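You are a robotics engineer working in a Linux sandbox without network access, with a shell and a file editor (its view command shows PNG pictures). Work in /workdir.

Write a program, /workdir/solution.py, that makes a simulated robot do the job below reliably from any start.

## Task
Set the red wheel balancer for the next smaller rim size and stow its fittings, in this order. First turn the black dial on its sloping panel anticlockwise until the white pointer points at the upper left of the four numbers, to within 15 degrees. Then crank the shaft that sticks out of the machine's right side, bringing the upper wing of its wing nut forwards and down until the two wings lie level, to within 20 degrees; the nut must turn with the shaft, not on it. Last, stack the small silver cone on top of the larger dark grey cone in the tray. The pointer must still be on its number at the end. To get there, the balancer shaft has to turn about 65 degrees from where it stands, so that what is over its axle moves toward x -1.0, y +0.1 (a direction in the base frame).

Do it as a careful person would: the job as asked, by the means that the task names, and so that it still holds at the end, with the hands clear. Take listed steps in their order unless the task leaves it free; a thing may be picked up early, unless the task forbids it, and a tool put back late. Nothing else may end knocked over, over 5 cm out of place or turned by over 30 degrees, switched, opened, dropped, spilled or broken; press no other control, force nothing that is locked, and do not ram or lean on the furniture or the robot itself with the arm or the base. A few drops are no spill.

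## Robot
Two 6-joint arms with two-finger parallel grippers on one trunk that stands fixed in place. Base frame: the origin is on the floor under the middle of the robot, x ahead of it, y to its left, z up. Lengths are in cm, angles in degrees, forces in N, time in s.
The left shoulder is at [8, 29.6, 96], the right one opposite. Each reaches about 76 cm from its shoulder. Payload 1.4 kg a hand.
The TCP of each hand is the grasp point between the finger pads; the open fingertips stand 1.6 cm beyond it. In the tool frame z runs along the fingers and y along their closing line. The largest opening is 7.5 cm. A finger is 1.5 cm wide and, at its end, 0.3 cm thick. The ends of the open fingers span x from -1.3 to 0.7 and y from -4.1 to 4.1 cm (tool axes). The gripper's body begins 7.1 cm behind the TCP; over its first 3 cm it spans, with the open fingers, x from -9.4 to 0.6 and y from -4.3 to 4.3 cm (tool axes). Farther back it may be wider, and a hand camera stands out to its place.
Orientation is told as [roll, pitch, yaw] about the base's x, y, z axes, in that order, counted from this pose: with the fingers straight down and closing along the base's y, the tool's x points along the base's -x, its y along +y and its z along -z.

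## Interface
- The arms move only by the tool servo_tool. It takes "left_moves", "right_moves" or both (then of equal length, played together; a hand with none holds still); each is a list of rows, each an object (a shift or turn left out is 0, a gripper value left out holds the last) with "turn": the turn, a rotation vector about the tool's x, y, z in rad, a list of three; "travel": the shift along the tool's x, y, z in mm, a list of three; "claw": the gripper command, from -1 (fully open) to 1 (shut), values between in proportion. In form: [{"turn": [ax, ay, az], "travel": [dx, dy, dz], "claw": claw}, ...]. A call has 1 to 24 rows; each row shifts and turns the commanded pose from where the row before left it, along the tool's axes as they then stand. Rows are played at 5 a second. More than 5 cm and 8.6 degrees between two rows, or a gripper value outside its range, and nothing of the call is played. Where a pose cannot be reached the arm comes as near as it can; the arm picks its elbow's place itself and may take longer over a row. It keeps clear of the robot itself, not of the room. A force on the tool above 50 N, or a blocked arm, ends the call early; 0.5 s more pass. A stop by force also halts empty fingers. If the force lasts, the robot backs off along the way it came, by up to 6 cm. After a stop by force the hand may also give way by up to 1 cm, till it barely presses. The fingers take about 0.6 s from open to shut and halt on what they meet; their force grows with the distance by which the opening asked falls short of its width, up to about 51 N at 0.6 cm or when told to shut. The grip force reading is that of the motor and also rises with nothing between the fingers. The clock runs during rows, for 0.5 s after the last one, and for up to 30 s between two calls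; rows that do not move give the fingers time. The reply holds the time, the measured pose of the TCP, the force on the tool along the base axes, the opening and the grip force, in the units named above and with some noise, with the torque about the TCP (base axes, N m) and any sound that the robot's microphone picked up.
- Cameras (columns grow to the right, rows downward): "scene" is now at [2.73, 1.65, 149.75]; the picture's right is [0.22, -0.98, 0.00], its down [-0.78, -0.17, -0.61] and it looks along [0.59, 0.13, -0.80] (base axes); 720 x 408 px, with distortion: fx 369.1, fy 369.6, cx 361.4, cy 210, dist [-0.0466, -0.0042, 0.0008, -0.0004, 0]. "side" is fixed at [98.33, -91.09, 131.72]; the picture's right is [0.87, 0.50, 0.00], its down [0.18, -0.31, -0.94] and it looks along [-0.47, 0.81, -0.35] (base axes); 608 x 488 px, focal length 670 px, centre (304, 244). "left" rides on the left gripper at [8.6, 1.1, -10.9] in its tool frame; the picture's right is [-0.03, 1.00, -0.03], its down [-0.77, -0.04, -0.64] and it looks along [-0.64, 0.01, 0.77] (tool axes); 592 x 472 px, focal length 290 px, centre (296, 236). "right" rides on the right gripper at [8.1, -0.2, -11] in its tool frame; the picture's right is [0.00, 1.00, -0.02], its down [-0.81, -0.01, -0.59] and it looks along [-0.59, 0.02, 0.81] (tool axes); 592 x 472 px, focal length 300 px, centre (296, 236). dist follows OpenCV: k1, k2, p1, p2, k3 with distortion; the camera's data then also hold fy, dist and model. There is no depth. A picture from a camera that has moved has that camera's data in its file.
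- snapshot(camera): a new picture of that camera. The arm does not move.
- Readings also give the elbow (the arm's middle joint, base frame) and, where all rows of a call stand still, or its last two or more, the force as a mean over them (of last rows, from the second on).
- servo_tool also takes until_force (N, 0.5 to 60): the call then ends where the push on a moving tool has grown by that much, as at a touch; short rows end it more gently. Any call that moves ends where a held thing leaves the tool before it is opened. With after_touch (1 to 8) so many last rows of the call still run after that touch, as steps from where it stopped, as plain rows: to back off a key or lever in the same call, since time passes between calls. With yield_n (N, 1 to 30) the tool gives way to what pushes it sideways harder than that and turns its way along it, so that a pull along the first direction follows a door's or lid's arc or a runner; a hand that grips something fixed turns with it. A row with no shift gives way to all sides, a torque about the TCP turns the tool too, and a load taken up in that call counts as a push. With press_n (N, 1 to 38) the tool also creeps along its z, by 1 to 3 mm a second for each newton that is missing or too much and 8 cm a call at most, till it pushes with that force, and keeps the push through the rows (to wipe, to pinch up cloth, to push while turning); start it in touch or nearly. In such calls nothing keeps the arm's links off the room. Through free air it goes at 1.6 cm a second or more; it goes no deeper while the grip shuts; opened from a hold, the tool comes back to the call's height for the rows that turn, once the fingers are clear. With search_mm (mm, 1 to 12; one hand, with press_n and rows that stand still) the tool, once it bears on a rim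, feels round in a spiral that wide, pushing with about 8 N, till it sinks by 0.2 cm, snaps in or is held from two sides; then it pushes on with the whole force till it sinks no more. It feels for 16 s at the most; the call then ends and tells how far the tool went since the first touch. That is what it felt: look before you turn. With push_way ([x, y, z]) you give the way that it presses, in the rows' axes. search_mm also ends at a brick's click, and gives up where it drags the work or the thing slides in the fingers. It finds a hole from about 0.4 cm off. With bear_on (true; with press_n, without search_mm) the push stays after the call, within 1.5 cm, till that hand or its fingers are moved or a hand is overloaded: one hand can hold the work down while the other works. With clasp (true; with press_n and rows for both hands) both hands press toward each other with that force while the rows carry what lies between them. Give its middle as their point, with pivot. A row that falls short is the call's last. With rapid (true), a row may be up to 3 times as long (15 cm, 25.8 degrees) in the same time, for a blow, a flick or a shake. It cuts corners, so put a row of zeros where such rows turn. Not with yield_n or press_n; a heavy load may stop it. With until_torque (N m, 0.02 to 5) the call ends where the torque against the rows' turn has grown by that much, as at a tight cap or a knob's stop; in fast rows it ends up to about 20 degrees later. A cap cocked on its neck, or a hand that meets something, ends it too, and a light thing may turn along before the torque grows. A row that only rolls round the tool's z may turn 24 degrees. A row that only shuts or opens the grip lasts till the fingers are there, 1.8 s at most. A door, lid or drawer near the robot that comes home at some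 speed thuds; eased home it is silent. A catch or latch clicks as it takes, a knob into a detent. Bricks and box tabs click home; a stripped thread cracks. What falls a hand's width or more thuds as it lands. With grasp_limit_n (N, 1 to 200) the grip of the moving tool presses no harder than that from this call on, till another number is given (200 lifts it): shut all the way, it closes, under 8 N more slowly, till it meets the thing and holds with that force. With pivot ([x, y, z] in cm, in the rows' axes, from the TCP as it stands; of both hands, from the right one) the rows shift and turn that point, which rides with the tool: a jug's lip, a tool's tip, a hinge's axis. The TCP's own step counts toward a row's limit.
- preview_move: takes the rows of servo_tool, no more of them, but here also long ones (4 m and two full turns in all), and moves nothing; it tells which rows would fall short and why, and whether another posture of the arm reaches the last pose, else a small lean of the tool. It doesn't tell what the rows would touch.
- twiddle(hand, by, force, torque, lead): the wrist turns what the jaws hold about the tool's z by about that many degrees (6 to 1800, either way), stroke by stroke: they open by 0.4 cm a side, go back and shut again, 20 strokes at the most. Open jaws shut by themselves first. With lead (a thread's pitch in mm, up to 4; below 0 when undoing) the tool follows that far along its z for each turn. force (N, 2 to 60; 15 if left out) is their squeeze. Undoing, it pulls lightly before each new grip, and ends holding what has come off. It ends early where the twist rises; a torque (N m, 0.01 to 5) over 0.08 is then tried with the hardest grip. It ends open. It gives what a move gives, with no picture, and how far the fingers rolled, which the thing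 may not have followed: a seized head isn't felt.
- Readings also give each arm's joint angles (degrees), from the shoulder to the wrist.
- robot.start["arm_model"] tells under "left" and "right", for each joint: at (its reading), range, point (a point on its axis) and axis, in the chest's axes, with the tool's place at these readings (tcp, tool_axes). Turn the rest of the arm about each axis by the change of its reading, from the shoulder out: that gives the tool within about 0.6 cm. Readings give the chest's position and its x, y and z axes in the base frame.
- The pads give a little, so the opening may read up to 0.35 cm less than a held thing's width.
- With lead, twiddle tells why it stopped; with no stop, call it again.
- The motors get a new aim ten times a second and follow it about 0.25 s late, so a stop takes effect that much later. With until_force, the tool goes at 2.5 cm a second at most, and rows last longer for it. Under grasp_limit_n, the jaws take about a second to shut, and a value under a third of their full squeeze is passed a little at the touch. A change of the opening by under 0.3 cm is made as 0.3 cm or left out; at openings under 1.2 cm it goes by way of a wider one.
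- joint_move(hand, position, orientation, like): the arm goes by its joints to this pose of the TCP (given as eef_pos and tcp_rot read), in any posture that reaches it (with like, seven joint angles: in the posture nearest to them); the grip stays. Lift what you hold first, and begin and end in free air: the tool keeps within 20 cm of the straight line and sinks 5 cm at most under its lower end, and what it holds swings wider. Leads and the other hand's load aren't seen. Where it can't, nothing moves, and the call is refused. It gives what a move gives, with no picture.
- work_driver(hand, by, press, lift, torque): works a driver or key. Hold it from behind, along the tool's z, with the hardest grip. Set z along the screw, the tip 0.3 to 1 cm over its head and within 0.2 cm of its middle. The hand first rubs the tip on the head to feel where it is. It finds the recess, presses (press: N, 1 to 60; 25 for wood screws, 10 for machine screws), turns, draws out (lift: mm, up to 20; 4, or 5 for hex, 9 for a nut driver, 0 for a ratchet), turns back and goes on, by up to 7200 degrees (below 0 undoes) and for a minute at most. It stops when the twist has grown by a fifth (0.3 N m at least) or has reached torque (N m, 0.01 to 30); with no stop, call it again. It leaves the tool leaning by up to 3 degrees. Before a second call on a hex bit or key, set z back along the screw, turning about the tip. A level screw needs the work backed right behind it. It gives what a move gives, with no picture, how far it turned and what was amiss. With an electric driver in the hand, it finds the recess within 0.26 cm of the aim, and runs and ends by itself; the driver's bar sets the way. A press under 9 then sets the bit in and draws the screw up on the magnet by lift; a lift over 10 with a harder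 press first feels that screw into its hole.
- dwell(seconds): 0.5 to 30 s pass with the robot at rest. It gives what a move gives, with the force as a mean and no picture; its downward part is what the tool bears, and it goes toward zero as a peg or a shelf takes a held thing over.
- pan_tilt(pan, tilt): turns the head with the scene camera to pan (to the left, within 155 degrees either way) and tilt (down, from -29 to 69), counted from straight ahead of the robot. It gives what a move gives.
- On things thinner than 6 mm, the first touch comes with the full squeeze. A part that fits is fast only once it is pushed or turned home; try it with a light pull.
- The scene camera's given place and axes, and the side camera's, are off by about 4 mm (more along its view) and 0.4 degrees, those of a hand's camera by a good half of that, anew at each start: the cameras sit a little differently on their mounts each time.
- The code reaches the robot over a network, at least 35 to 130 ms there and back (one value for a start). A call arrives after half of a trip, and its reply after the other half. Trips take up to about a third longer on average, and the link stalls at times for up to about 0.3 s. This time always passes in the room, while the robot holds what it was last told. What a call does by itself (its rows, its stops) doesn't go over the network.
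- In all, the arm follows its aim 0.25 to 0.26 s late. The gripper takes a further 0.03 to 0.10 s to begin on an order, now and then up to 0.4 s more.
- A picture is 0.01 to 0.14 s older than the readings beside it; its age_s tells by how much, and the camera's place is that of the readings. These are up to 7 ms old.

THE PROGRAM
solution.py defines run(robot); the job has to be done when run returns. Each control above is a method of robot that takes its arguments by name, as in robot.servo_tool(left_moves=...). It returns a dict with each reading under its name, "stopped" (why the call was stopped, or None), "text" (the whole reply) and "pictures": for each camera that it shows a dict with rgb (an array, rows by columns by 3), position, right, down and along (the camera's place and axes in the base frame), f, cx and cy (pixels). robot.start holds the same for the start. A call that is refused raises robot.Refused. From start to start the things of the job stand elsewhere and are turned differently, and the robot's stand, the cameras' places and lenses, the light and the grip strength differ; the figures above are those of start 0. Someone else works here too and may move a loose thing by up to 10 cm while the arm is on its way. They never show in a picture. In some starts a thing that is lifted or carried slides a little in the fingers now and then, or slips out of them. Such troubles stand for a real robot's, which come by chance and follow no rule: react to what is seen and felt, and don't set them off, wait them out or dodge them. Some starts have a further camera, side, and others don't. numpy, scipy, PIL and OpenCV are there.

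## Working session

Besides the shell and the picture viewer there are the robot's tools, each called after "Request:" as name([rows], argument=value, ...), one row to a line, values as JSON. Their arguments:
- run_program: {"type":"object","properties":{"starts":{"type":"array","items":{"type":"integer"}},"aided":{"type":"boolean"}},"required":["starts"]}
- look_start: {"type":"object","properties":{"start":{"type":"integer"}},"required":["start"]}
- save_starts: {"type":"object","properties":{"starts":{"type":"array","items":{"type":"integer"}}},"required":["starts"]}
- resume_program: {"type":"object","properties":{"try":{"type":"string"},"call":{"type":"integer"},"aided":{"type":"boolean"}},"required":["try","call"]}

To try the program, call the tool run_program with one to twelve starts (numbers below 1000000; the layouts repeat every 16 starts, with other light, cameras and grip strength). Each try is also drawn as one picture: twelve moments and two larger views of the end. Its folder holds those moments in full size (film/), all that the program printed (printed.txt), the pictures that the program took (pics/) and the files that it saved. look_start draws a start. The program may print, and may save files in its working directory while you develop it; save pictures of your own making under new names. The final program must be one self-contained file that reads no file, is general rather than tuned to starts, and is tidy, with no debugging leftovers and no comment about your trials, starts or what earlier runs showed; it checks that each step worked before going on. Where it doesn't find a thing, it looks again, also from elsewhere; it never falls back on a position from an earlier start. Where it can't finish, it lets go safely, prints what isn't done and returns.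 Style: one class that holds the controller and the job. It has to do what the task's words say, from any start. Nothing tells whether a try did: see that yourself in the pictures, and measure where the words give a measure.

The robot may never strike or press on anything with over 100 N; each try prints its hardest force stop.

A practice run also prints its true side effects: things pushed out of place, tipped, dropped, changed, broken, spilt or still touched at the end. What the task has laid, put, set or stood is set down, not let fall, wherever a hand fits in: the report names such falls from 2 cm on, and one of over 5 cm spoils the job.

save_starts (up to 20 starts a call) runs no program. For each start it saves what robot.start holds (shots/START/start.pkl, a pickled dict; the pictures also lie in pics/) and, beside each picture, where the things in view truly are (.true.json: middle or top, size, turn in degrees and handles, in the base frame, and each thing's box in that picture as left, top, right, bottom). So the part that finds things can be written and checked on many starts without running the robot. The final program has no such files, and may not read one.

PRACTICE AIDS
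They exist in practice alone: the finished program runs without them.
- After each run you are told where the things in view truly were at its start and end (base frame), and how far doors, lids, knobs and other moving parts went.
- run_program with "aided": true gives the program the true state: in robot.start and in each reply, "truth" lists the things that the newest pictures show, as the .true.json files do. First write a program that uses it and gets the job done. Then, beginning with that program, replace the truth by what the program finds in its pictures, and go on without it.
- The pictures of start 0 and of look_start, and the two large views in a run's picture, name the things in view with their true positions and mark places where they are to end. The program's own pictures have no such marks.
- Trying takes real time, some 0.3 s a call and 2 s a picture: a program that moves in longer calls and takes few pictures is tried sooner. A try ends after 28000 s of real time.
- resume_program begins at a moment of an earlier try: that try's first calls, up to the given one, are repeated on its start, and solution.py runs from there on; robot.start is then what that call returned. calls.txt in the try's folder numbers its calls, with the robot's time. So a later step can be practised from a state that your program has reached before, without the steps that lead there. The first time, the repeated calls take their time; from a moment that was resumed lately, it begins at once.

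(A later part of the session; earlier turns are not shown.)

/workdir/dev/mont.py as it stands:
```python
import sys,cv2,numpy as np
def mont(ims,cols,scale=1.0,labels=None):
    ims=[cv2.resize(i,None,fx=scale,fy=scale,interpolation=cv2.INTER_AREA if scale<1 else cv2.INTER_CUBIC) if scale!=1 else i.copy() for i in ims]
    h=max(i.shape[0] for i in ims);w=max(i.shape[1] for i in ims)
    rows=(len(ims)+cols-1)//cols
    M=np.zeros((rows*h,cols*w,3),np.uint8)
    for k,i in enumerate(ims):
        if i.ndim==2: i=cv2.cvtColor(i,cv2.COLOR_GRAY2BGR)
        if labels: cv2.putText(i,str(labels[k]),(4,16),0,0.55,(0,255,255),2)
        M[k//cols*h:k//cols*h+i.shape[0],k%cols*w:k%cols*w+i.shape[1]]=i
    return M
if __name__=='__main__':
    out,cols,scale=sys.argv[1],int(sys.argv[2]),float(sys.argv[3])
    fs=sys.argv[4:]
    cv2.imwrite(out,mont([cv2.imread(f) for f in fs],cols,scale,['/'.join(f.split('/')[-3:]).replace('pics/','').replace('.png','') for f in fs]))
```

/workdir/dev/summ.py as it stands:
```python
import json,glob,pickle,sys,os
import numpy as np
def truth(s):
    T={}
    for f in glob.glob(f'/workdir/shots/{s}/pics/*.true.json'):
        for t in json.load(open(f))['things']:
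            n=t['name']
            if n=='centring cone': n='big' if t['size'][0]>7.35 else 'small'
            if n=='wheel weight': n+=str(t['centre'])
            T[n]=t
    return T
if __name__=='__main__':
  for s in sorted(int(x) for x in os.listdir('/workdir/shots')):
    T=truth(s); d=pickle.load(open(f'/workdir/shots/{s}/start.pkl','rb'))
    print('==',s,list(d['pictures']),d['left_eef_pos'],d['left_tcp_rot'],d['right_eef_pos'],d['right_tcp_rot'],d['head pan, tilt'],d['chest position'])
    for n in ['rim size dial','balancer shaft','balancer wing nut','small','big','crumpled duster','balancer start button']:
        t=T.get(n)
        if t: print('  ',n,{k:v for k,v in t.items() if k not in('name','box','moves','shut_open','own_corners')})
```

View /workdir/view/m1.png

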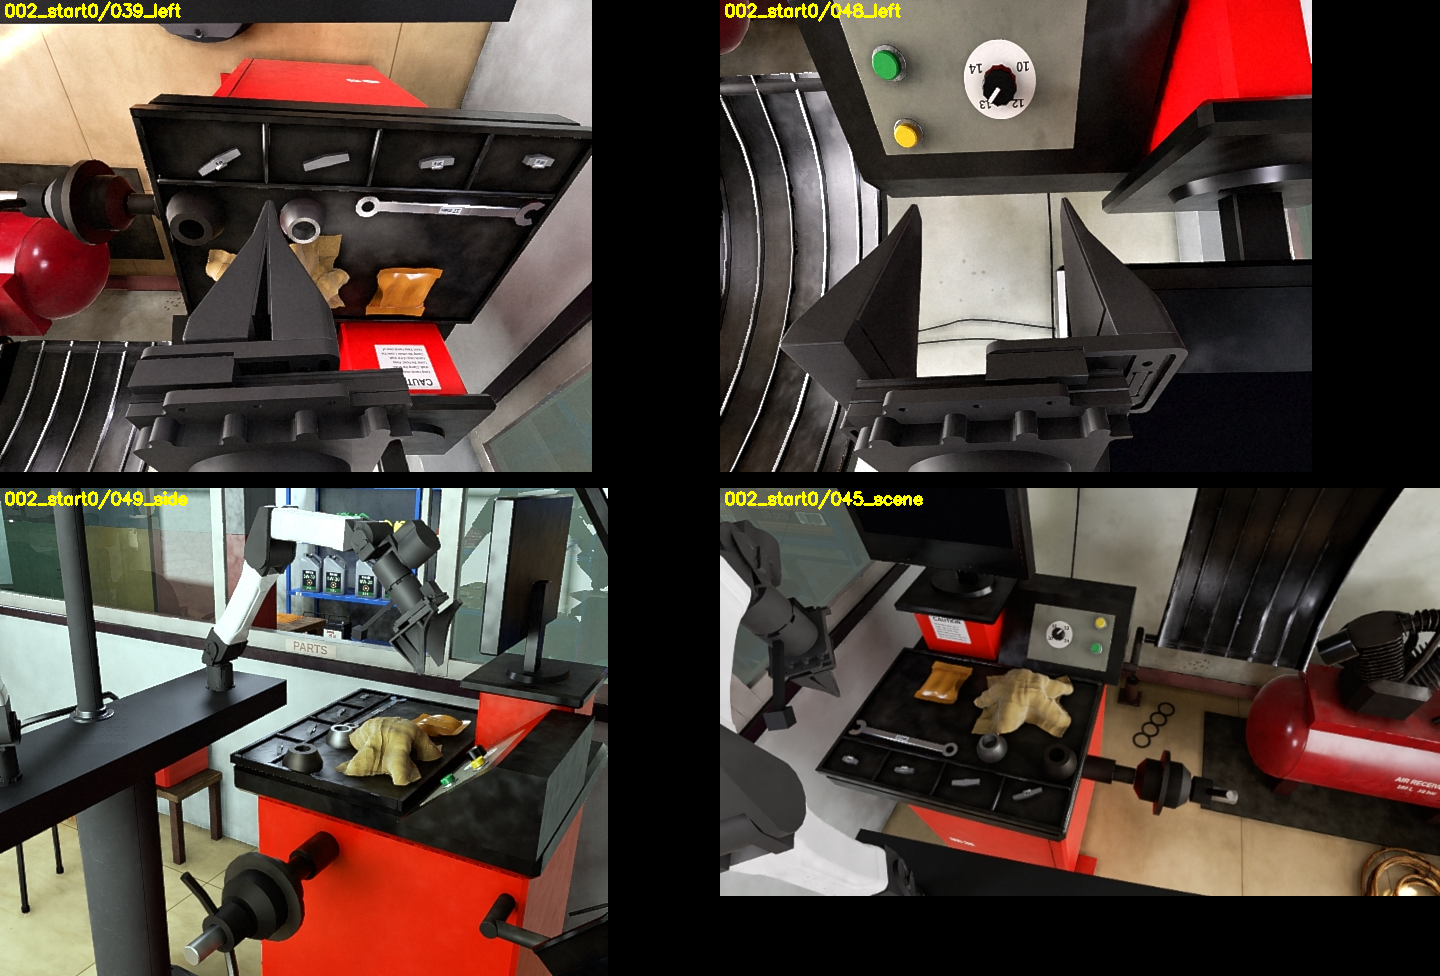

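```bash
cd /workdir; cat > dev/lib.py <<'E'
import numpy as np, json, pickle, cv2
from scipy.spatial.transform import Rotation as Rot
np.set_printoptions(precision=2,suppress=True,linewidth=200)
def unit(v):
    v=np.asarray(v,float); return v/np.linalg.norm(v,axis=-1,keepdims=True)
def rot(axis,deg): return Rot.from_rotvec(unit(axis)*np.radians(deg)).as_matrix()
DOWN=np.diag([-1.,1,-1])
def rpy2R(r): return Rot.from_euler('xyz',r,degrees=True).as_matrix()@DOWN
def R2rpy(R): return Rot.from_matrix(R@DOWN).as_euler('xyz',degrees=True)
L1,L2,BEND,L3,L4,OFF=26.4,np.hypot(24.5,6),np.degrees(np.arctan2(6,24.5)),7.4,16.63,4.4
BASE={'left':np.array([6,30,96.]),'right':np.array([6,-30,96.])}
MIR={'left':-1,'right':1}
def limits(side):
    a=sorted([MIR[side]*-148,MIR[side]*173])
    return np.array([a,[-88,118],[BEND,175],[-88,88],[-88,88],[-118,118]])
def to_read(side,q):
    m=MIR[side]; return [m*q[0],q[1],0,q[2],q[3],90-m*q[4],m*q[5]]
def from_read(side,j):
    m=MIR[side]; return np.array([m*j[0],j[1],j[3],j[4],-m*(j[5]-90),m*j[6]])
UP=np.array([0,0,1.])
def fk(side,q):
    q=np.radians(np.asarray(q,float)); c=lambda a:np.cos(a)[...,None]; s=lambda a:np.sin(a)[...,None]
    az,a2,a3,a4,a5,a6=np.moveaxis(q,-1,0)
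    r=np.stack([np.cos(az),np.sin(az),0*az],-1); l=np.cross(UP,r)
    S=BASE[side]+2*r; E=S+L1*(s(a2)*r+c(a2)*UP)
    b=a2+a3-np.radians(BEND); W=E+L2*(s(b)*r+c(b)*UP)
    ph=a2+a3+a4-np.pi/2; f=c(ph)*r-s(ph)*UP; d=-s(ph)*r-c(ph)*UP
    H=W+L3*f; z=c(a5)*f+s(a5)*l; y0=np.cross(z,d)
    x=c(a6)*d+s(a6)*y0; y=np.cross(z,x)
    return H+L4*z+OFF*x,np.stack([x,y,z],-1),(S,E,W,H,d)
def ik(side,p,R):
    x,z=R[...,0],R[...,2]
    H=p-OFF*x-L4*z-BASE[side]
    az=np.arctan2(H[...,1],H[...,0]); r=np.stack([np.cos(az),np.sin(az),0*az],-1); l=np.cross(UP,r)
    a5=np.arcsin(np.clip((z*l).sum(-1),-1,1)); ph=np.arctan2(-z[...,2],(z*r).sum(-1)); ph=np.where(ph<-np.pi/2,ph+2*np.pi,ph)
    u=np.hypot(H[...,0],H[...,1])-2-L3*np.cos(ph); v=H[...,2]+L3*np.sin(ph)
    cb=(u*u+v*v-L1*L1-L2*L2)/(2*L1*L2)
    with np.errstate(invalid='ignore'): b=np.arccos(cb)
    a2=np.arctan2(u,v)-np.arctan2(L2*np.sin(b),L1+L2*np.cos(b)); a3=b+np.radians(BEND)
    a4=ph+np.pi/2-a2-a3
    d=-np.sin(ph)[...,None]*r-np.cos(ph)[...,None]*UP
    a6=np.arctan2((x*np.cross(z,d)).sum(-1),(x*d).sum(-1))
    return np.degrees(np.stack([az,a2,a3,a4,a5,a6],-1))
def frame(z,x):
    z=unit(z); x=unit(x-z*(x*z).sum(-1,keepdims=True)); return np.stack([x,np.cross(z,x),z],-1)
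class Cam:
    def __init__(s,d):
        s.p=np.array(d['position'],float); s.R=Rot.from_matrix(np.array([d['right'],d['down'],d['along']]).T).as_matrix()
        s.f=np.array([d['f'],d.get('fy',d['f'])]); s.c=np.array([d['cx'],d['cy']]); s.k=np.array(d.get('dist',np.zeros(5)),float); s.rgb=d.get('rgb')
    def proj(s,P):
        v=(np.asarray(P,float)-s.p)@s.R; z=np.maximum(v[...,2],1e-3); x=v[...,0]/z;y=v[...,1]/z; r=np.minimum(x*x+y*y,3); k=s.k
        g=1+k[0]*r+k[1]*r*r+k[4]*r**3
        return np.stack([x*g+2*k[2]*x*y+k[3]*(r+2*x*x),y*g+k[2]*(r+2*y*y)+2*k[3]*x*y],-1)*s.f+s.c-0.5
    def ray(s,uv):
        K=np.array([[s.f[0],0,s.c[0]-.5],[0,s.f[1],s.c[1]-.5],[0,0,1]])
        n=cv2.undistortPoints(np.asarray(uv,float).reshape(-1,1,2),K,s.k).reshape(np.shape(uv))
        return unit(np.concatenate([n,np.ones(n.shape[:-1]+(1,))],-1)@s.R.T)
def loadcam(png):
    d=json.load(open(png[:-4]+'.json')); d['rgb']=cv2.imread(png)[...,::-1].copy(); return Cam(d)
def machine_from_truth(T):
    d=np.array(T['rim size dial']['pivot']); sh=np.array(T['balancer shaft']['pivot'])
    v=sh-d; sc=np.linalg.norm(v)/50; yaw=np.degrees(np.arctan2(v[1],v[0]))+126.3
    return d,rot(UP,yaw),sc
class Dev:
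    def __init__(s,robot):
        s.r=robot; s.last=robot.start; s.cmd={h:s.pose(h) for h in BASE}; s.T={}; s.upd(robot.start)
    def upd(s,r):
        if 'left_eef_pos' in r: s.last=r
        for t in r.get('truth') or []:
            n=t['name']
            if n=='centring cone': n='big' if t['size'][0]>7.6 else 'small'
            s.T[n]=t
        if r.get('stopped'): print('STOPPED',r['stopped'])
        for l in r['text'].split('\n'):
            if 'sound' in l or 'short' in l or 'heard' in l: print('  >>',l)
        return r
    def pose(s,h): return np.array(s.last[h+'_eef_pos']),rpy2R(s.last[h+'_tcp_rot'])
    def q(s,h): return from_read(h,s.last[h+'_joint angles'])
    def jm(s,h,p,R):
        q=ik(h,np.array(p,float),R)
        s.upd(s.r.joint_move(hand=h,position=[float(v) for v in p],orientation=R2rpy(R).tolist(),like=[float(v) for v in to_read(h,q)])); s.cmd[h]=(np.array(p,float),R)
    def jq(s,h,q): p,R,_=fk(h,q); s.jm(h,p,R)
    def go(s,h,poses,step=3,turn=7,claw=None,wait=0,**kw):
        rows=[]; p0,R0=s.cmd[h]
        for p,R in poses:
            p=np.array(p,float); w=Rot.from_matrix(R0.T@R).as_rotvec()
            n=int(max(1,np.ceil(np.linalg.norm(p-p0)/step),np.ceil(np.degrees(np.linalg.norm(w))/turn)))
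            for i in range(n):
                Ri=R0@Rot.from_rotvec(w*i/n).as_matrix()
                rows.append({'travel':(Ri.T@(p-p0)*10/n).tolist(),'turn':(w/n).tolist()})
            p0,R0=p,R
        if claw is not None: rows[0]['claw']=claw
        rows+=[{}]*wait
        s.cmd[h]=(p0,R0)
        for i in range(0,len(rows),24):
            r=s.upd(s.r.servo_tool(**{h+'_moves':rows[i:i+24]},**kw))
            if r['stopped']: s.cmd[h]=s.pose(h); break
        return r
    def goq(s,h,qs,**kw):
        q0=ik(h,*s.cmd[h]); P=[]
        for q in qs:
            q=np.array(q,float); n=int(np.abs(q-q0).max()/4)+1
            P+=[fk(h,q0+(q-q0)*(i+1)/n)[:2] for i in range(n)]; q0=q
        return s.go(h,P,step=4.9,turn=8.5,**kw)
    def grip(s,h,w,**kw): return s.upd(s.r.servo_tool(**{h+'_moves':[{'claw':float(1-2*w/7.5)},{},{}]},**kw))
    def snap(s,c): return Cam(s.upd(s.r.snapshot(camera=c))['pictures'][c])
    def show(s,h,tag=''):
        p,R=s.pose(h); pc,Rc=s.cmd[h]; l=s.last
        print(tag,'t',l['time'],'p',p,'err',p-pc,np.degrees(Rot.from_matrix(Rc.T@R).as_rotvec()).round(1),'F',l[h+'_ft_force'],'M',l[h+'_ft_torque'],'w',l[h+'_gripper_width'],l[h+'_finger_force'],'q',s.q(h).round(0))
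E
python3 - <<'E'
import sys; sys.path.insert(0,'/workdir/dev')
from lib import *
d=pickle.load(open('/workdir/shots/0/start.pkl','rb'))
for h in BASE:
    q=from_read(h,d[h+'_joint angles']); p,R,_=fk(h,q); print(p,d[h+'_eef_pos'],R2rpy(R),d[h+'_tcp_rot'],ik(h,p,R)-q)
q=from_read('left',[11.9, 31.9, 0.0, 63.1, 40.1, 94.6, 4.4]);p,R,_=fk('left',q);print(p,R2rpy(R),ik('left',p,R)-q)
for s in range(20):
    d=pickle.load(open(f'/workdir/shots/{s}/start.pkl','rb'))['pictures']['side']; print(s,d['position'],d['along'],d['f'])
E
```

```text
[ 30.91  24.54 102.82] [30.93, 24.53, 102.8] [-0.35 -0.24 -0.1 ] [-0.3, -0.2, -0.1] [ 0.  0. -0.  0.  0.  0.]
[ 27.05  -3.25 100.44] [27.07, -3.24, 100.42] [ 0.85 -0.13  0.1 ] [0.8, -0.1, 0.1] [ 0. -0.  0. -0.  0.  0.]
[ 59.75  19.69 102.16] [  0.2  -45.08  -5.68] [ 0.  0.  0. -0. -0.  0.]
0 [ 98.33 -91.09 131.72] [-0.47  0.81 -0.35] 670.4
1 [ 83.43 -76.58 108.12] [-0.4  0.9 -0.2] 670.4
2 [ 26.34  -3.03 187.98] [ 0.18  0.26 -0.95] 383.3
3 [ 21.21 -89.79 126.26] [ 0.36  0.87 -0.33] 624.2
4 [  9.82  -1.9  179.05] [ 0.4   0.02 -0.92] 400.9
5 [ 78.17 -75.17 122.66] [-0.34  0.86 -0.37] 517.8
6 [ 70.1  -76.54 129.79] [-0.17  0.91 -0.39] 582.6
7 [ 15.06   3.27 182.57] [ 0.38 -0.03 -0.92] 422.2
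8 [ 36.9  -18.75 221.67] [ 0.11  0.1  -0.99] 570.7
9 [ 22.13 -76.92 103.43] [ 0.25  0.96 -0.16] 613.6
10 [ 98.22 -48.82 116.22] [-0.58  0.73 -0.35] 598.0
11 [ 86.5  -68.57 135.04] [-0.3   0.86 -0.42] 594.8
12 [ 82.99 -74.32 124.59] [-0.37  0.86 -0.35] 572.8
13 [108.14 -52.14 110.58] [-0.63  0.74 -0.25] 604.3
14 [ 65.09  68.49 121.9 ] [-0.16 -0.97 -0.19] 670.4
15 [ 39.42 -80.72 112.88] [ 0.05  0.95 -0.29] 610.8
16 [ 77.91 -67.22 113.19] [-0.42  0.86 -0.29] 599.7
17 [ 93.46 -59.67 112.31] [-0.55  0.79 -0.27] 595.7
18 [111.52 -51.06 137.28] [-0.64  0.65 -0.4 ] 533.0
19 [  7.72   4.16 217.26] [ 0.32 -0.05 -0.95] 616.7
```

```bash
cd /workdir; cat > solution.py <<'E'
import sys; sys.path.insert(0,'/workdir/dev')
from lib import *
def run(robot):
    d=Dev(robot); h='right'
    d.jq('left',[32,-3,84,79,0,0])
    side=Cam(robot.start['pictures']['side'])
    p=np.array([68,-42,104.]); v=unit(p-side.p)
    z=unit(np.cross(v,UP)); 
    for roll in (0,90):
        R=frame(z,-np.cross(z,v)); R=R@rot([0,0,1],roll)
        print(ik(h,p,R))
        d.jm(h,p,R); d.show(h); d.snap('side'); print('POSE',json.dumps([d.last[h+'_eef_pos'],d.last[h+'_tcp_rot']]))
    d.grip(h,0.0); d.snap('side')
    d.grip(h,7.5)
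    d.jq(h,[-45,-3,84,79,0,0])
    # hand camera views of the panel, from several postures
    O,M,s=machine_from_truth(d.T); h='left'
    for pitch,roll,back in ((40,0,12),(40,0,7),(30,90,10),(30,-90,10),(20,60,8),(20,-60,8)):
        z=M@np.array([np.cos(np.radians(pitch)),0,-np.sin(np.radians(pitch))])
        R=frame(z,-UP)@rot([0,0,1],roll)
        p=np.array(d.T['rim size dial']['centre'])+M@np.array([-.67,0,.74])*back
        print(ik(h,p,R)); d.goq(h,[ik(h,p,R)],wait=2); d.show(h); d.snap('left'); d.snap('side')
E
```

```text
(no output)
```

Request:
run_program(starts=[0], aided=true)

```text
start 0: the program ran to its end; ended at 49 s after 30 calls; force stops 0; side effects: none; picture: runs/003_start0/film.png
truly, at the start (base frame, cm): rim size dial middle [70.3, 19.2, 86.3], turned to 160.0 degrees (shut 0.0, open 240.0); balancer shaft middle [44.6, -12.2, 65.4], turned to 25.0 degrees (shut 0.0, open 360.0); centring cone middle [39.2, 27.6, 80.8], turned -93.0 degrees; centring cone middle [38.4, 12.7, 81.0], turned 82.0 degrees; wheel weight middle [30.3, 30.3, 79.6], turned 104.0 degrees; wheel weight middle [30.2, 17.1, 79.6], turned -62.0 degrees; crumpled duster middle [52.1, 24.0, 82.0], its own corners [[42.3, 33.5, 79.3], [44.5, 13.3, 79.3], [61.9, 15.4, 80.6], [58.8, 35.6, 79.3]], 53% lying open; wheel weight middle [30.6, 44.3, 79.6], turned -83.0 degrees; spanner middle [38.0, 48.2, 79.5], turned -94.0 degrees; weights bag middle [54.4, 44.9, 80.4]; wheel weight middle [30.6, 57.4, 79.6], turned -95.0 degrees; balancer wing nut middle [44.1, -21.8, 65.4], turned to -0.0 degrees (shut 0.0, open 180.0); balancer start button middle [68.6, 9.3, 84.7], slid to -0.0 (shut 0.0, open 0.6)
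truly, at the end (base frame, cm): rim size dial middle [70.3, 19.2, 86.3], turned to 160.0 degrees (shut 0.0, open 240.0); balancer shaft middle [44.6, -12.2, 65.4], turned to 25.0 degrees (shut 0.0, open 360.0); centring cone middle [39.2, 27.6, 80.8], turned -93.0 degrees; centring cone middle [38.4, 12.7, 81.0], turned 82.0 degrees; balancer start button middle [68.6, 9.3, 84.7], slid to -0.0 (shut 0.0, open 0.6); balancer calibrate button middle [73.3, 9.0, 89.0], slid to -0.0 (shut 0.0, open 0.6); crumpled duster middle [53.9, 25.5, 81.8], its own corners [[43.3, 33.6, 79.3], [44.1, 19.4, 79.3], [61.3, 15.1, 79.3], [58.2, 36.4, 79.3]], 48% lying open; weights bag middle [54.4, 44.9, 80.4]; wheel weight middle [30.2, 17.1, 79.6], turned -62.0 degrees; wheel weight middle [30.3, 30.3, 79.6], turned 104.0 degrees; spanner middle [38.0, 48.2, 79.5], turned -94.0 degrees; wheel weight middle [30.6, 44.3, 79.6], turned -83.0 degrees
truly, parts that move: rim size dial turns from 0 (shut) to 240 (open) degrees: 160 at the start, 160 to 160 on the way, 160 at the end; balancer shaft turns from 0 (shut) to 360 (open) degrees: 25 at the start, 25 to 25 on the way, 25 at the end; balancer wing nut turns from 0 (shut) to 180 (open) degrees: -0 at the start, -0 to -0 on the way, -0 at the end; balancer start button slides from 0 (shut) to 6 (open) mm: -0 at the start, -0 to -0 on the way, -0 at the end; balancer hood turns from 58 (shut) to 0 (open) degrees: 1.6 at the start, 1.6 to 1.6 on the way, 1.6 at the end; balancer calibrate button slides from 0 (shut) to 6 (open) mm: -0 at the start, -0 to -0 on the way, -0 at the end
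[-22.2   40.88  81.36 -32.24  53.91 -25.66]
 t 2.9 p [ 67.91 -42.35 105.39] err [-0.09 -0.35  1.39] [ 0.9 -0.3 -0.9] F [0.1, 0.5, 3.9] M [0.07, 0.09, -0.08] w 7.5 0.1 q [-22.  40.  81. -32.  54. -26.]
POSE [[67.91, -42.35, 105.39], [-91.4, -63.4, 122.3]]
[-25.78  54.3   62.06 -26.36  57.49  64.34]
 t 4.4 p [ 67.93 -41.76 104.72] err [-0.07  0.24  0.72] [-0.4 -0.3 -0.9] F [-7.7, 5.6, 0.2] M [-0.05, -0.12, -0.06] w 7.5 0.1 q [-26.  53.  63. -27.  57.  64.]
POSE [[67.93, -41.76, 104.72], [90.5, -26.6, -58.6]]
[-11.85  34.14  78.34  17.83   6.45  -5.44]
 t 13.7 p [62.   19.76 95.51] err [-0.27  0.08  0.33] [ 0.1  0.2 -0. ] F [-1.9, 1.3, 0.6] M [0.04, 0.07, -0.05] w 7.5 0.0 q [-12.  34.  78.  18.   6.  -5.]
[-11.29  43.83  70.72  15.72   6.03  -5.08]
 t 15.5 p [65.2  19.36 91.74] err [-0.42 -0.12  0.26] [ 0.   0.2 -0.1] F [-7.3, 1.4, 1.0] M [0.02, 0.12, -0.02] w 7.5 0.1 q [-12.  43.  72.  16.   6.  -5.]
[-17.97  33.84  98.65 -11.67  12.56  82.61]
 t 21.1 p [63.68 19.69 92.91] err [ 0.07  0.09 -0.79] [ 1.  -0.1 -0.4] F [3.5, -0.4, -0.9] M [0.0, 0.04, -0.03] w 7.5 0.0 q [-18.  35.  98. -11.  12.  82.]
[ -6.75  31.24 103.15 -14.35   2.89 -91.67]
 t 31.7 p [63.62 19.48 92.89] err [ 0.01 -0.12 -0.81] [-0.9 -0.   0.6] F [1.8, -0.5, -0.8] M [0.08, 0.03, 0.03] w 7.5 0.1 q [ -7.  32. 103. -14.   3. -91.]
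[-16.98  37.76 100.54 -27.77  12.73  55.28]
 t 40.9 p [64.76 19.74 92.27] err [-0.19  0.22  0.05] [ 0.4 -0.1 -0.4] F [-3.5, 1.0, 0.9] M [-0.01, 0.08, 0.0] w 7.5 0.0 q [-17.  37. 101. -27.  12.  55.]
[ -7.44  35.73 104.3  -29.98   3.78 -61.38]
 t 48.7 p [64.95 19.38 91.86] err [ 0.   -0.14 -0.36] [-0.2  0.2  0.4] F [3.2, -0.5, -0.4] M [0.08, 0.05, 0.01] w 7.5 0.0 q [ -8.  36. 104. -30.   4. -61.]
```

```bash
cd /workdir; ls runs/003_start0/pics/*.png | xargs -n1 basename | tr '\n' ' '; python3 - <<'E'
import sys,glob; sys.path.insert(0,'/workdir/dev')
from lib import *
from mont import mont
fs=sorted(glob.glob('runs/003_start0/pics/*side.png'))[1:]
poses=[[[67.91, -42.35, 105.39], [-91.4, -63.4, 122.3]],[[67.93, -41.76, 104.72], [90.5, -26.6, -58.6]],[[67.93, -41.76, 104.72], [90.5, -26.6, -58.6]]]
out=[]
for k in range(3):
    c=loadcam(fs[k]); p=np.array(poses[k][0]); R=rpy2R(poses[k][1])
    zz,aa=np.meshgrid(np.arange(-30,4,.04),np.arange(-14,12,.04))
    P=np.stack([aa,0*aa,zz],-1) if k==0 else np.stack([0*aa-2,aa,zz],-1)
    uv=c.proj(P@R.T+p).astype(np.float32)
    im=cv2.remap(c.rgb[...,::-1].copy(),uv[...,0],uv[...,1],cv2.INTER_CUBIC)
    im=(255*(im/255.)**.6).astype(np.uint8)
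    for z in range(-30,5,5):
        for a in range(-10,12,5): cv2.circle(im,(int((z+30)/.04),int((a+14)/.04)),2,(0,0,255) if (a or z) else (0,255,0),-1)
    out.append(im)
cv2.imwrite('view/m1.png',mont(out[:2],2))
fl=sorted(glob.glob('runs/003_start0/pics/*left.png'))[1:]
cv2.imwrite('view/m2.png',mont([cv2.imread(f) for f in fl],3,0.85))
E
```

```text
000_left.png 000_right.png 000_scene.png 000_side.png 003_side.png 005_side.png 008_side.png 013_left.png 014_side.png 016_left.png 017_side.png 020_left.png 021_side.png 026_left.png 027_side.png 031_left.png 032_side.png 036_left.png 037_side.png 
```

View /workdir/view/m1.png

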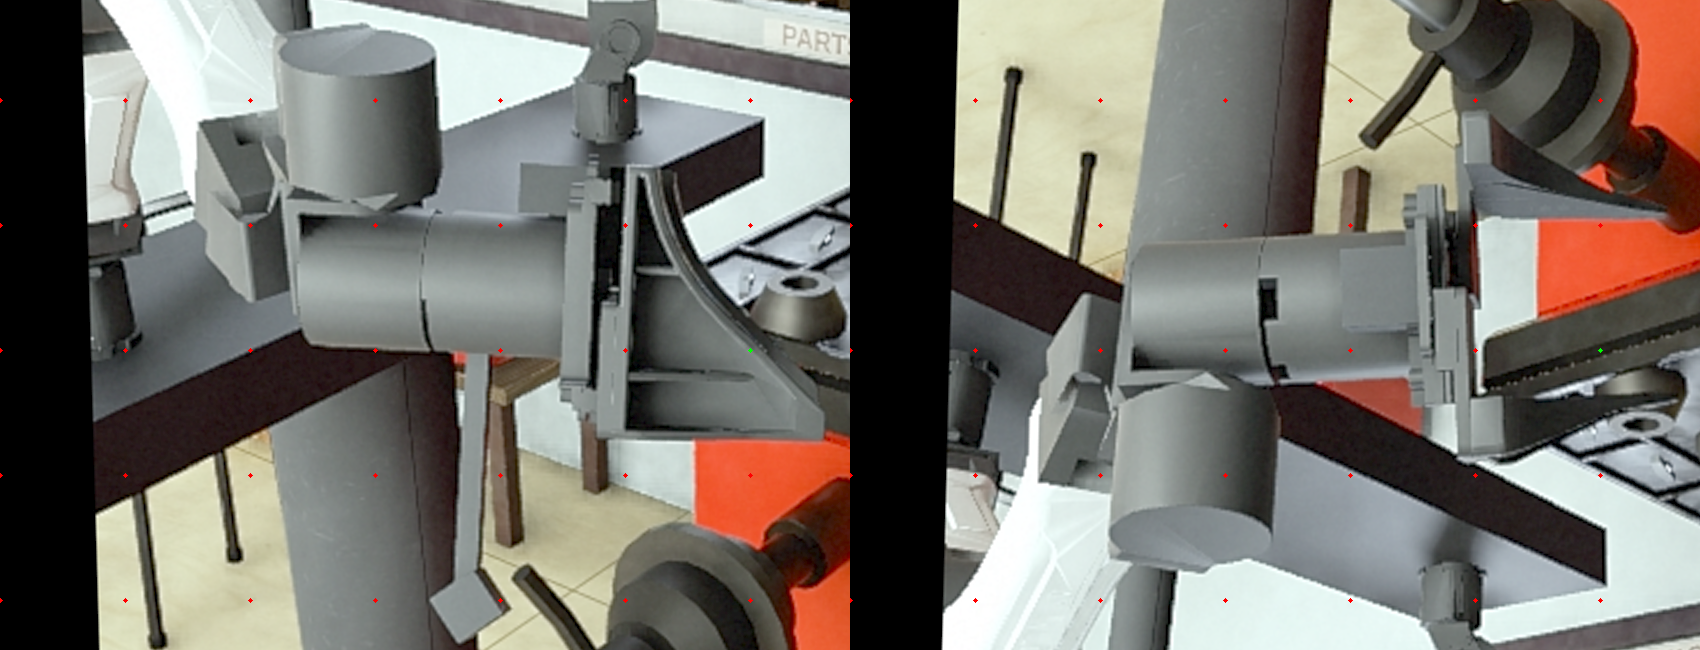

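View /workdir/view/m2.png

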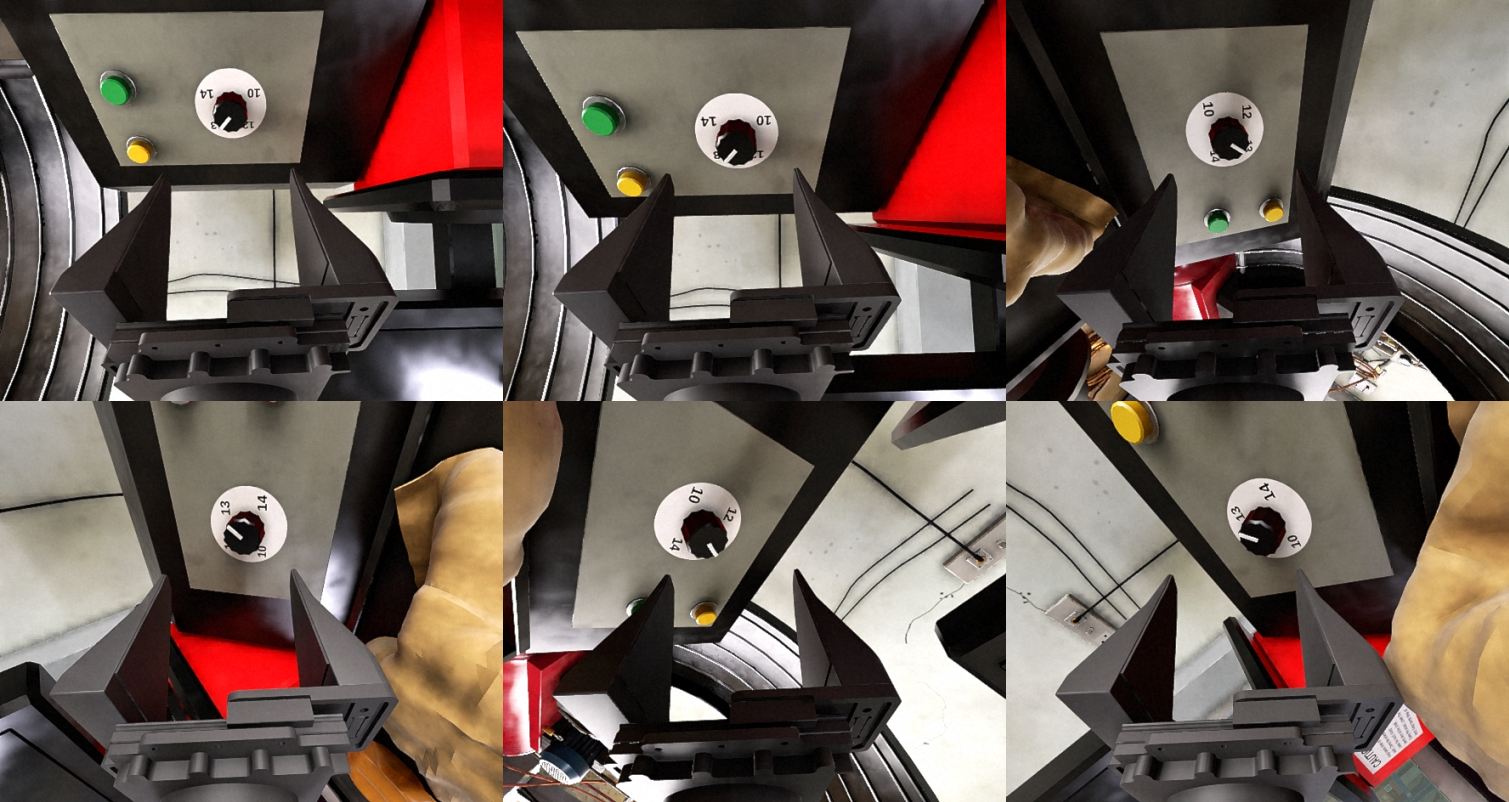

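```bash
cd /workdir; cat > dev/ortho.py <<'E'
import sys,glob; sys.path.insert(0,'/workdir/dev')
from lib import *
from summ import truth
from mont import mont
def ortho(items,o,a,b,ra,rb,res,grid=5,gamma=.6):
    A,B=np.meshgrid(np.arange(*ra,res),np.arange(*rb,res)); P=np.array(o)+A[...,None]*np.array(a)+B[...,None]*np.array(b)
    ims=[]
    for s,f in items:
        O,M,sc=machine_from_truth(truth(s%16)); c=loadcam(f)
        uv=c.proj(O+sc*P@M.T).astype(np.float32)
        ims.append(cv2.remap(c.rgb[...,::-1].astype(np.float32),uv[...,0],uv[...,1],cv2.INTER_CUBIC,borderValue=(np.nan,)*3))
    im=np.nan_to_num(np.nanmedian(ims,0)).clip(0,255); im=(255*(im/255.)**gamma).astype(np.uint8)
    for x in range(-100,100,grid):
        cv2.putText(im,str(x),(int((x-ra[0])/res)-8,12),0,.4,(0,255,255),1); cv2.putText(im,str(x),(0,int((x-rb[0])/res)+4),0,.4,(0,255,255),1)
        for y in range(-100,100,grid): cv2.circle(im,(int(round((x-ra[0])/res)),int(round((y-rb[0])/res))),1,(255,255,0),-1)
    return im
if __name__=='__main__':
    top=[(s,f'shots/{s}/pics/000_side.png') for s in (2,4,7,8,19)]
    sc=[(s,f'shots/{s}/pics/000_scene.png') for s in range(20)]
    a=ortho(top,[0,0,-5.5],[0,1,0],[1,0,0],(-25,50),(-55,20),.1)
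    b=ortho(top+sc,[0,0,0],[0,1,0],[.743,0,.669],(-20,15),(-15,15),.045)
    cv2.imwrite('view/m1.png',mont([a,b],2))
    sd=[(s,f'shots/{s}/pics/000_side.png') for s in (0,1,3,5,6,9,10,11,12,13,15,16,17,18)]
    a=ortho(sd,[0,-15,0],[1,0,0],[0,0,-1],(-55,25),(-30,40),.1)
    b=ortho(top,[-26.67,0,-21.7],[0,1,0],[1,0,0],(-60,-8),(-20,20),.06)
    cv2.imwrite('view/m2.png',mont([a,b],2))
E
python3 dev/ortho.py 2>&1 | grep -v -i -e warn -e nanmed
```

```text
(no output)
```

View /workdir/view/m1.png

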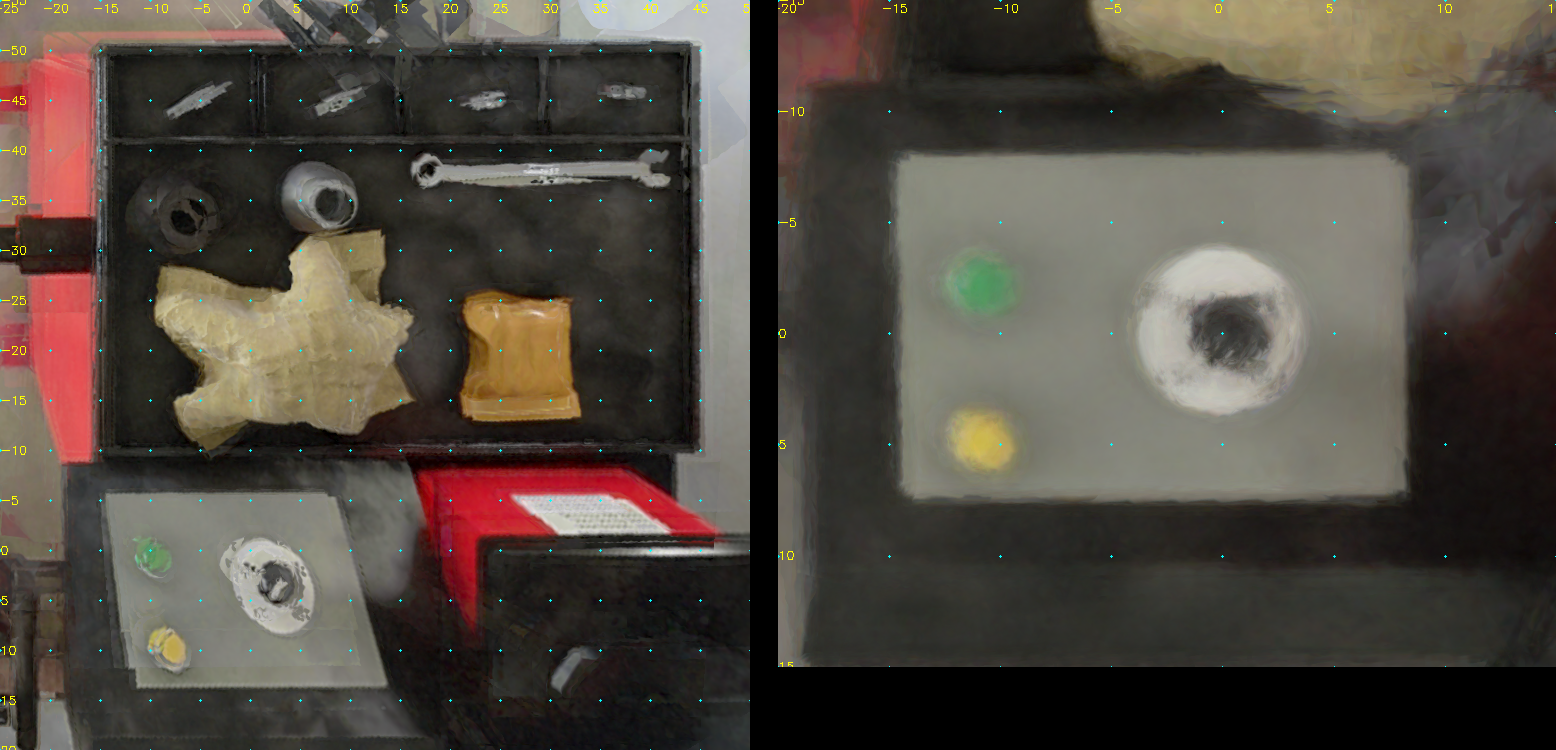

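View /workdir/view/m2.png

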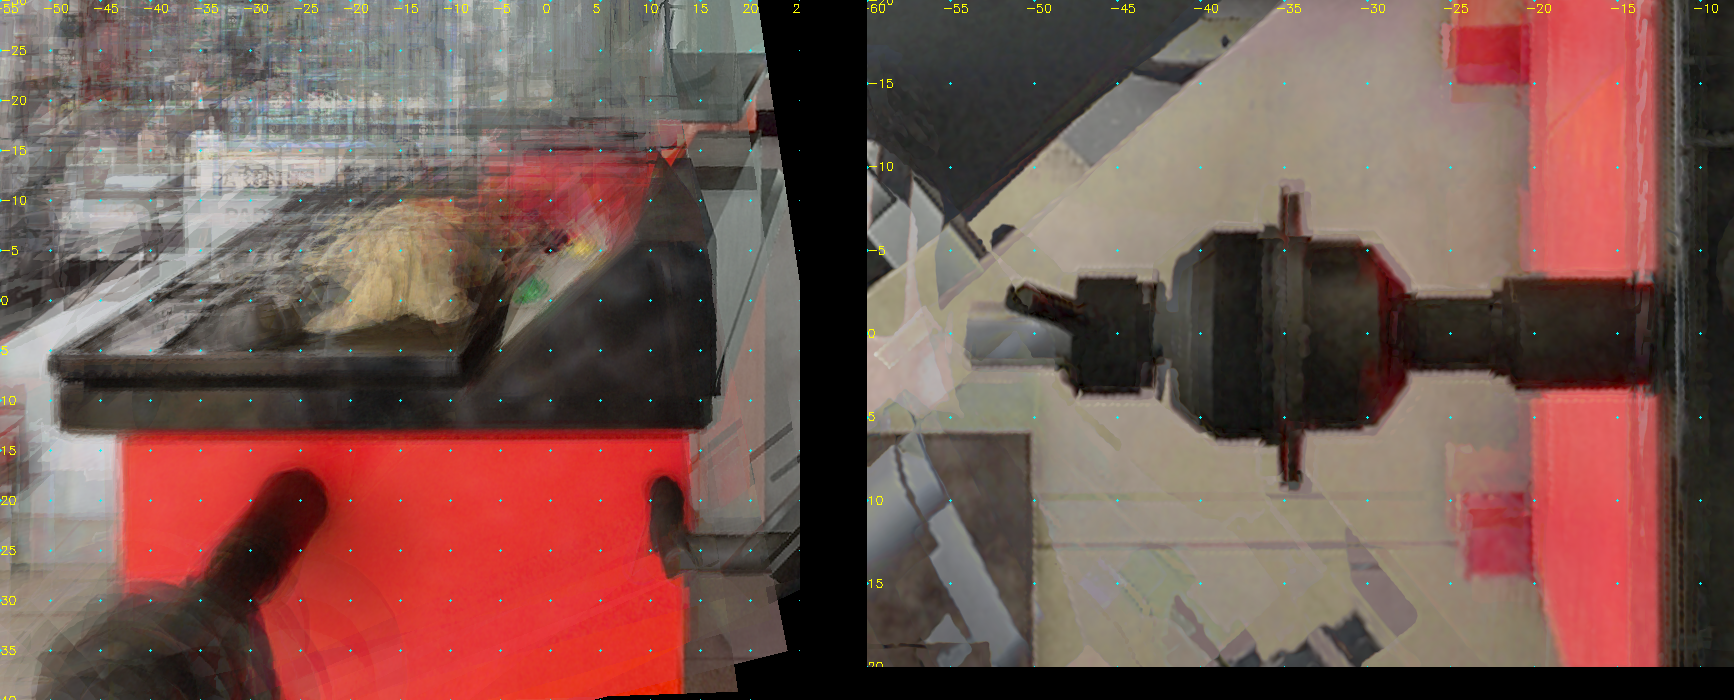

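```bash
cd /workdir; cat > dev/tri.py <<'E'
import sys; sys.path.insert(0,'/workdir/dev')
from lib import *
from summ import truth
def tri(obs,machine=True):
    A=np.zeros((3,3));b=np.zeros(3)
    for s,cam,uv in obs:
        c=loadcam(cam if '/' in cam else f'shots/{s}/pics/000_{cam}.png'); r=c.ray(uv); p=c.p
        if machine:
            O,M,sc=machine_from_truth(truth(s)); r=M.T@r; p=M.T@(p-O)/sc
        P=np.eye(3)-np.outer(r,r);A+=P;b+=P@p
    return np.linalg.solve(A,b)
if __name__=='__main__':
    print('table fl',tri([(0,'side',(285,192)),(2,'side',(785-608,254)),(2,'scene',(900-720,285))],False))
    print('table fr',tri([(3,'scene',(537,716-408)),(14,'scene',(1193-720,1092-816))],False))
    S='runs/002_start0/pics/045_scene.png'
    print('ped top front right',tri([(0,S,(1003-720,618-488)),(0,'side',(460,194)),(2,'side',(940-608,100)),(3,'side',(1605-1216,155))]))
    print('ped top front left',tri([(0,S,(895-720,607-488)),(2,'side',(884-608,33)),(6,'scene',(115,530-408))]))
    print('monitor low right',tri([(0,S,(1030-720,574-488)),(0,'side',(497,167)),(3,'side',(1662-1216,110))]))
    print('monitor low left',tri([(0,S,(864-720,562-488)),(0,'side',(481,163)),(3,'side',(1638-1216,106))]))
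    print('body front right bottom',tri([(6,'scene',(320,804-408)),(4,'scene',(1072-720,318)),(2,'side',(895-608,328))]))
E
python3 dev/tri.py
cat > dev/wire.py <<'E'
import sys; sys.path.insert(0,'/workdir/dev')
from lib import *
from summ import truth
from mont import mont
import itertools
def box_edges(b):
    V=np.array(list(itertools.product(*b)),float)
    return [(V[i],V[j]) for i in range(8) for j in range(i) if bin(i^j).count('1')==1]
B=[((-43,13.5),(-13,42),(-88,-13)),((-49,16),(-15,44),(-13,-8)),((-50.5,-9.5),(-15.5,44.8),(-8,-5.5)),((-6,11),(17,37),(-8,8)),((-8,13),(14,40),(8,10)),((-1,4),(2,52),(20,52))]
T=[((-12,12),(-42,42),(83,87))]
out=[]
for s,f in [(0,'runs/002_start0/pics/049_side.png'),(2,'shots/2/pics/000_side.png'),(6,'shots/6/pics/000_scene.png'),(8,'shots/8/pics/000_side.png')]:
    c=loadcam(f); im=(255*(c.rgb[...,::-1]/255.)**.6).astype(np.uint8).copy(); O,M,sc=machine_from_truth(truth(s))
    for bs,tr in((B,lambda P:O+sc*P@M.T),(T,lambda P:P)):
        for b in bs:
            for a,e in box_edges(b):
                uv=c.proj(tr(np.linspace(a,e,12))); cv2.polylines(im,[uv.round().astype(np.int32)],False,(0,255,0),1)
    out.append(im)
cv2.imwrite('view/m1.png',mont(out,2))
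E
python3 dev/wire.py
```

```text
table fl [15.45 43.64 85.38]
table fr [  1.27  -1.51 154.45]
ped top front right [-10.17  12.69  10.87]
ped top front left [-9.3  41.14  9.41]
monitor low right [-0.66  5.76 19.16]
monitor low left [-10.97  41.67  16.3 ]
body front right bottom [-49.13 -14.65 -65.63]
```

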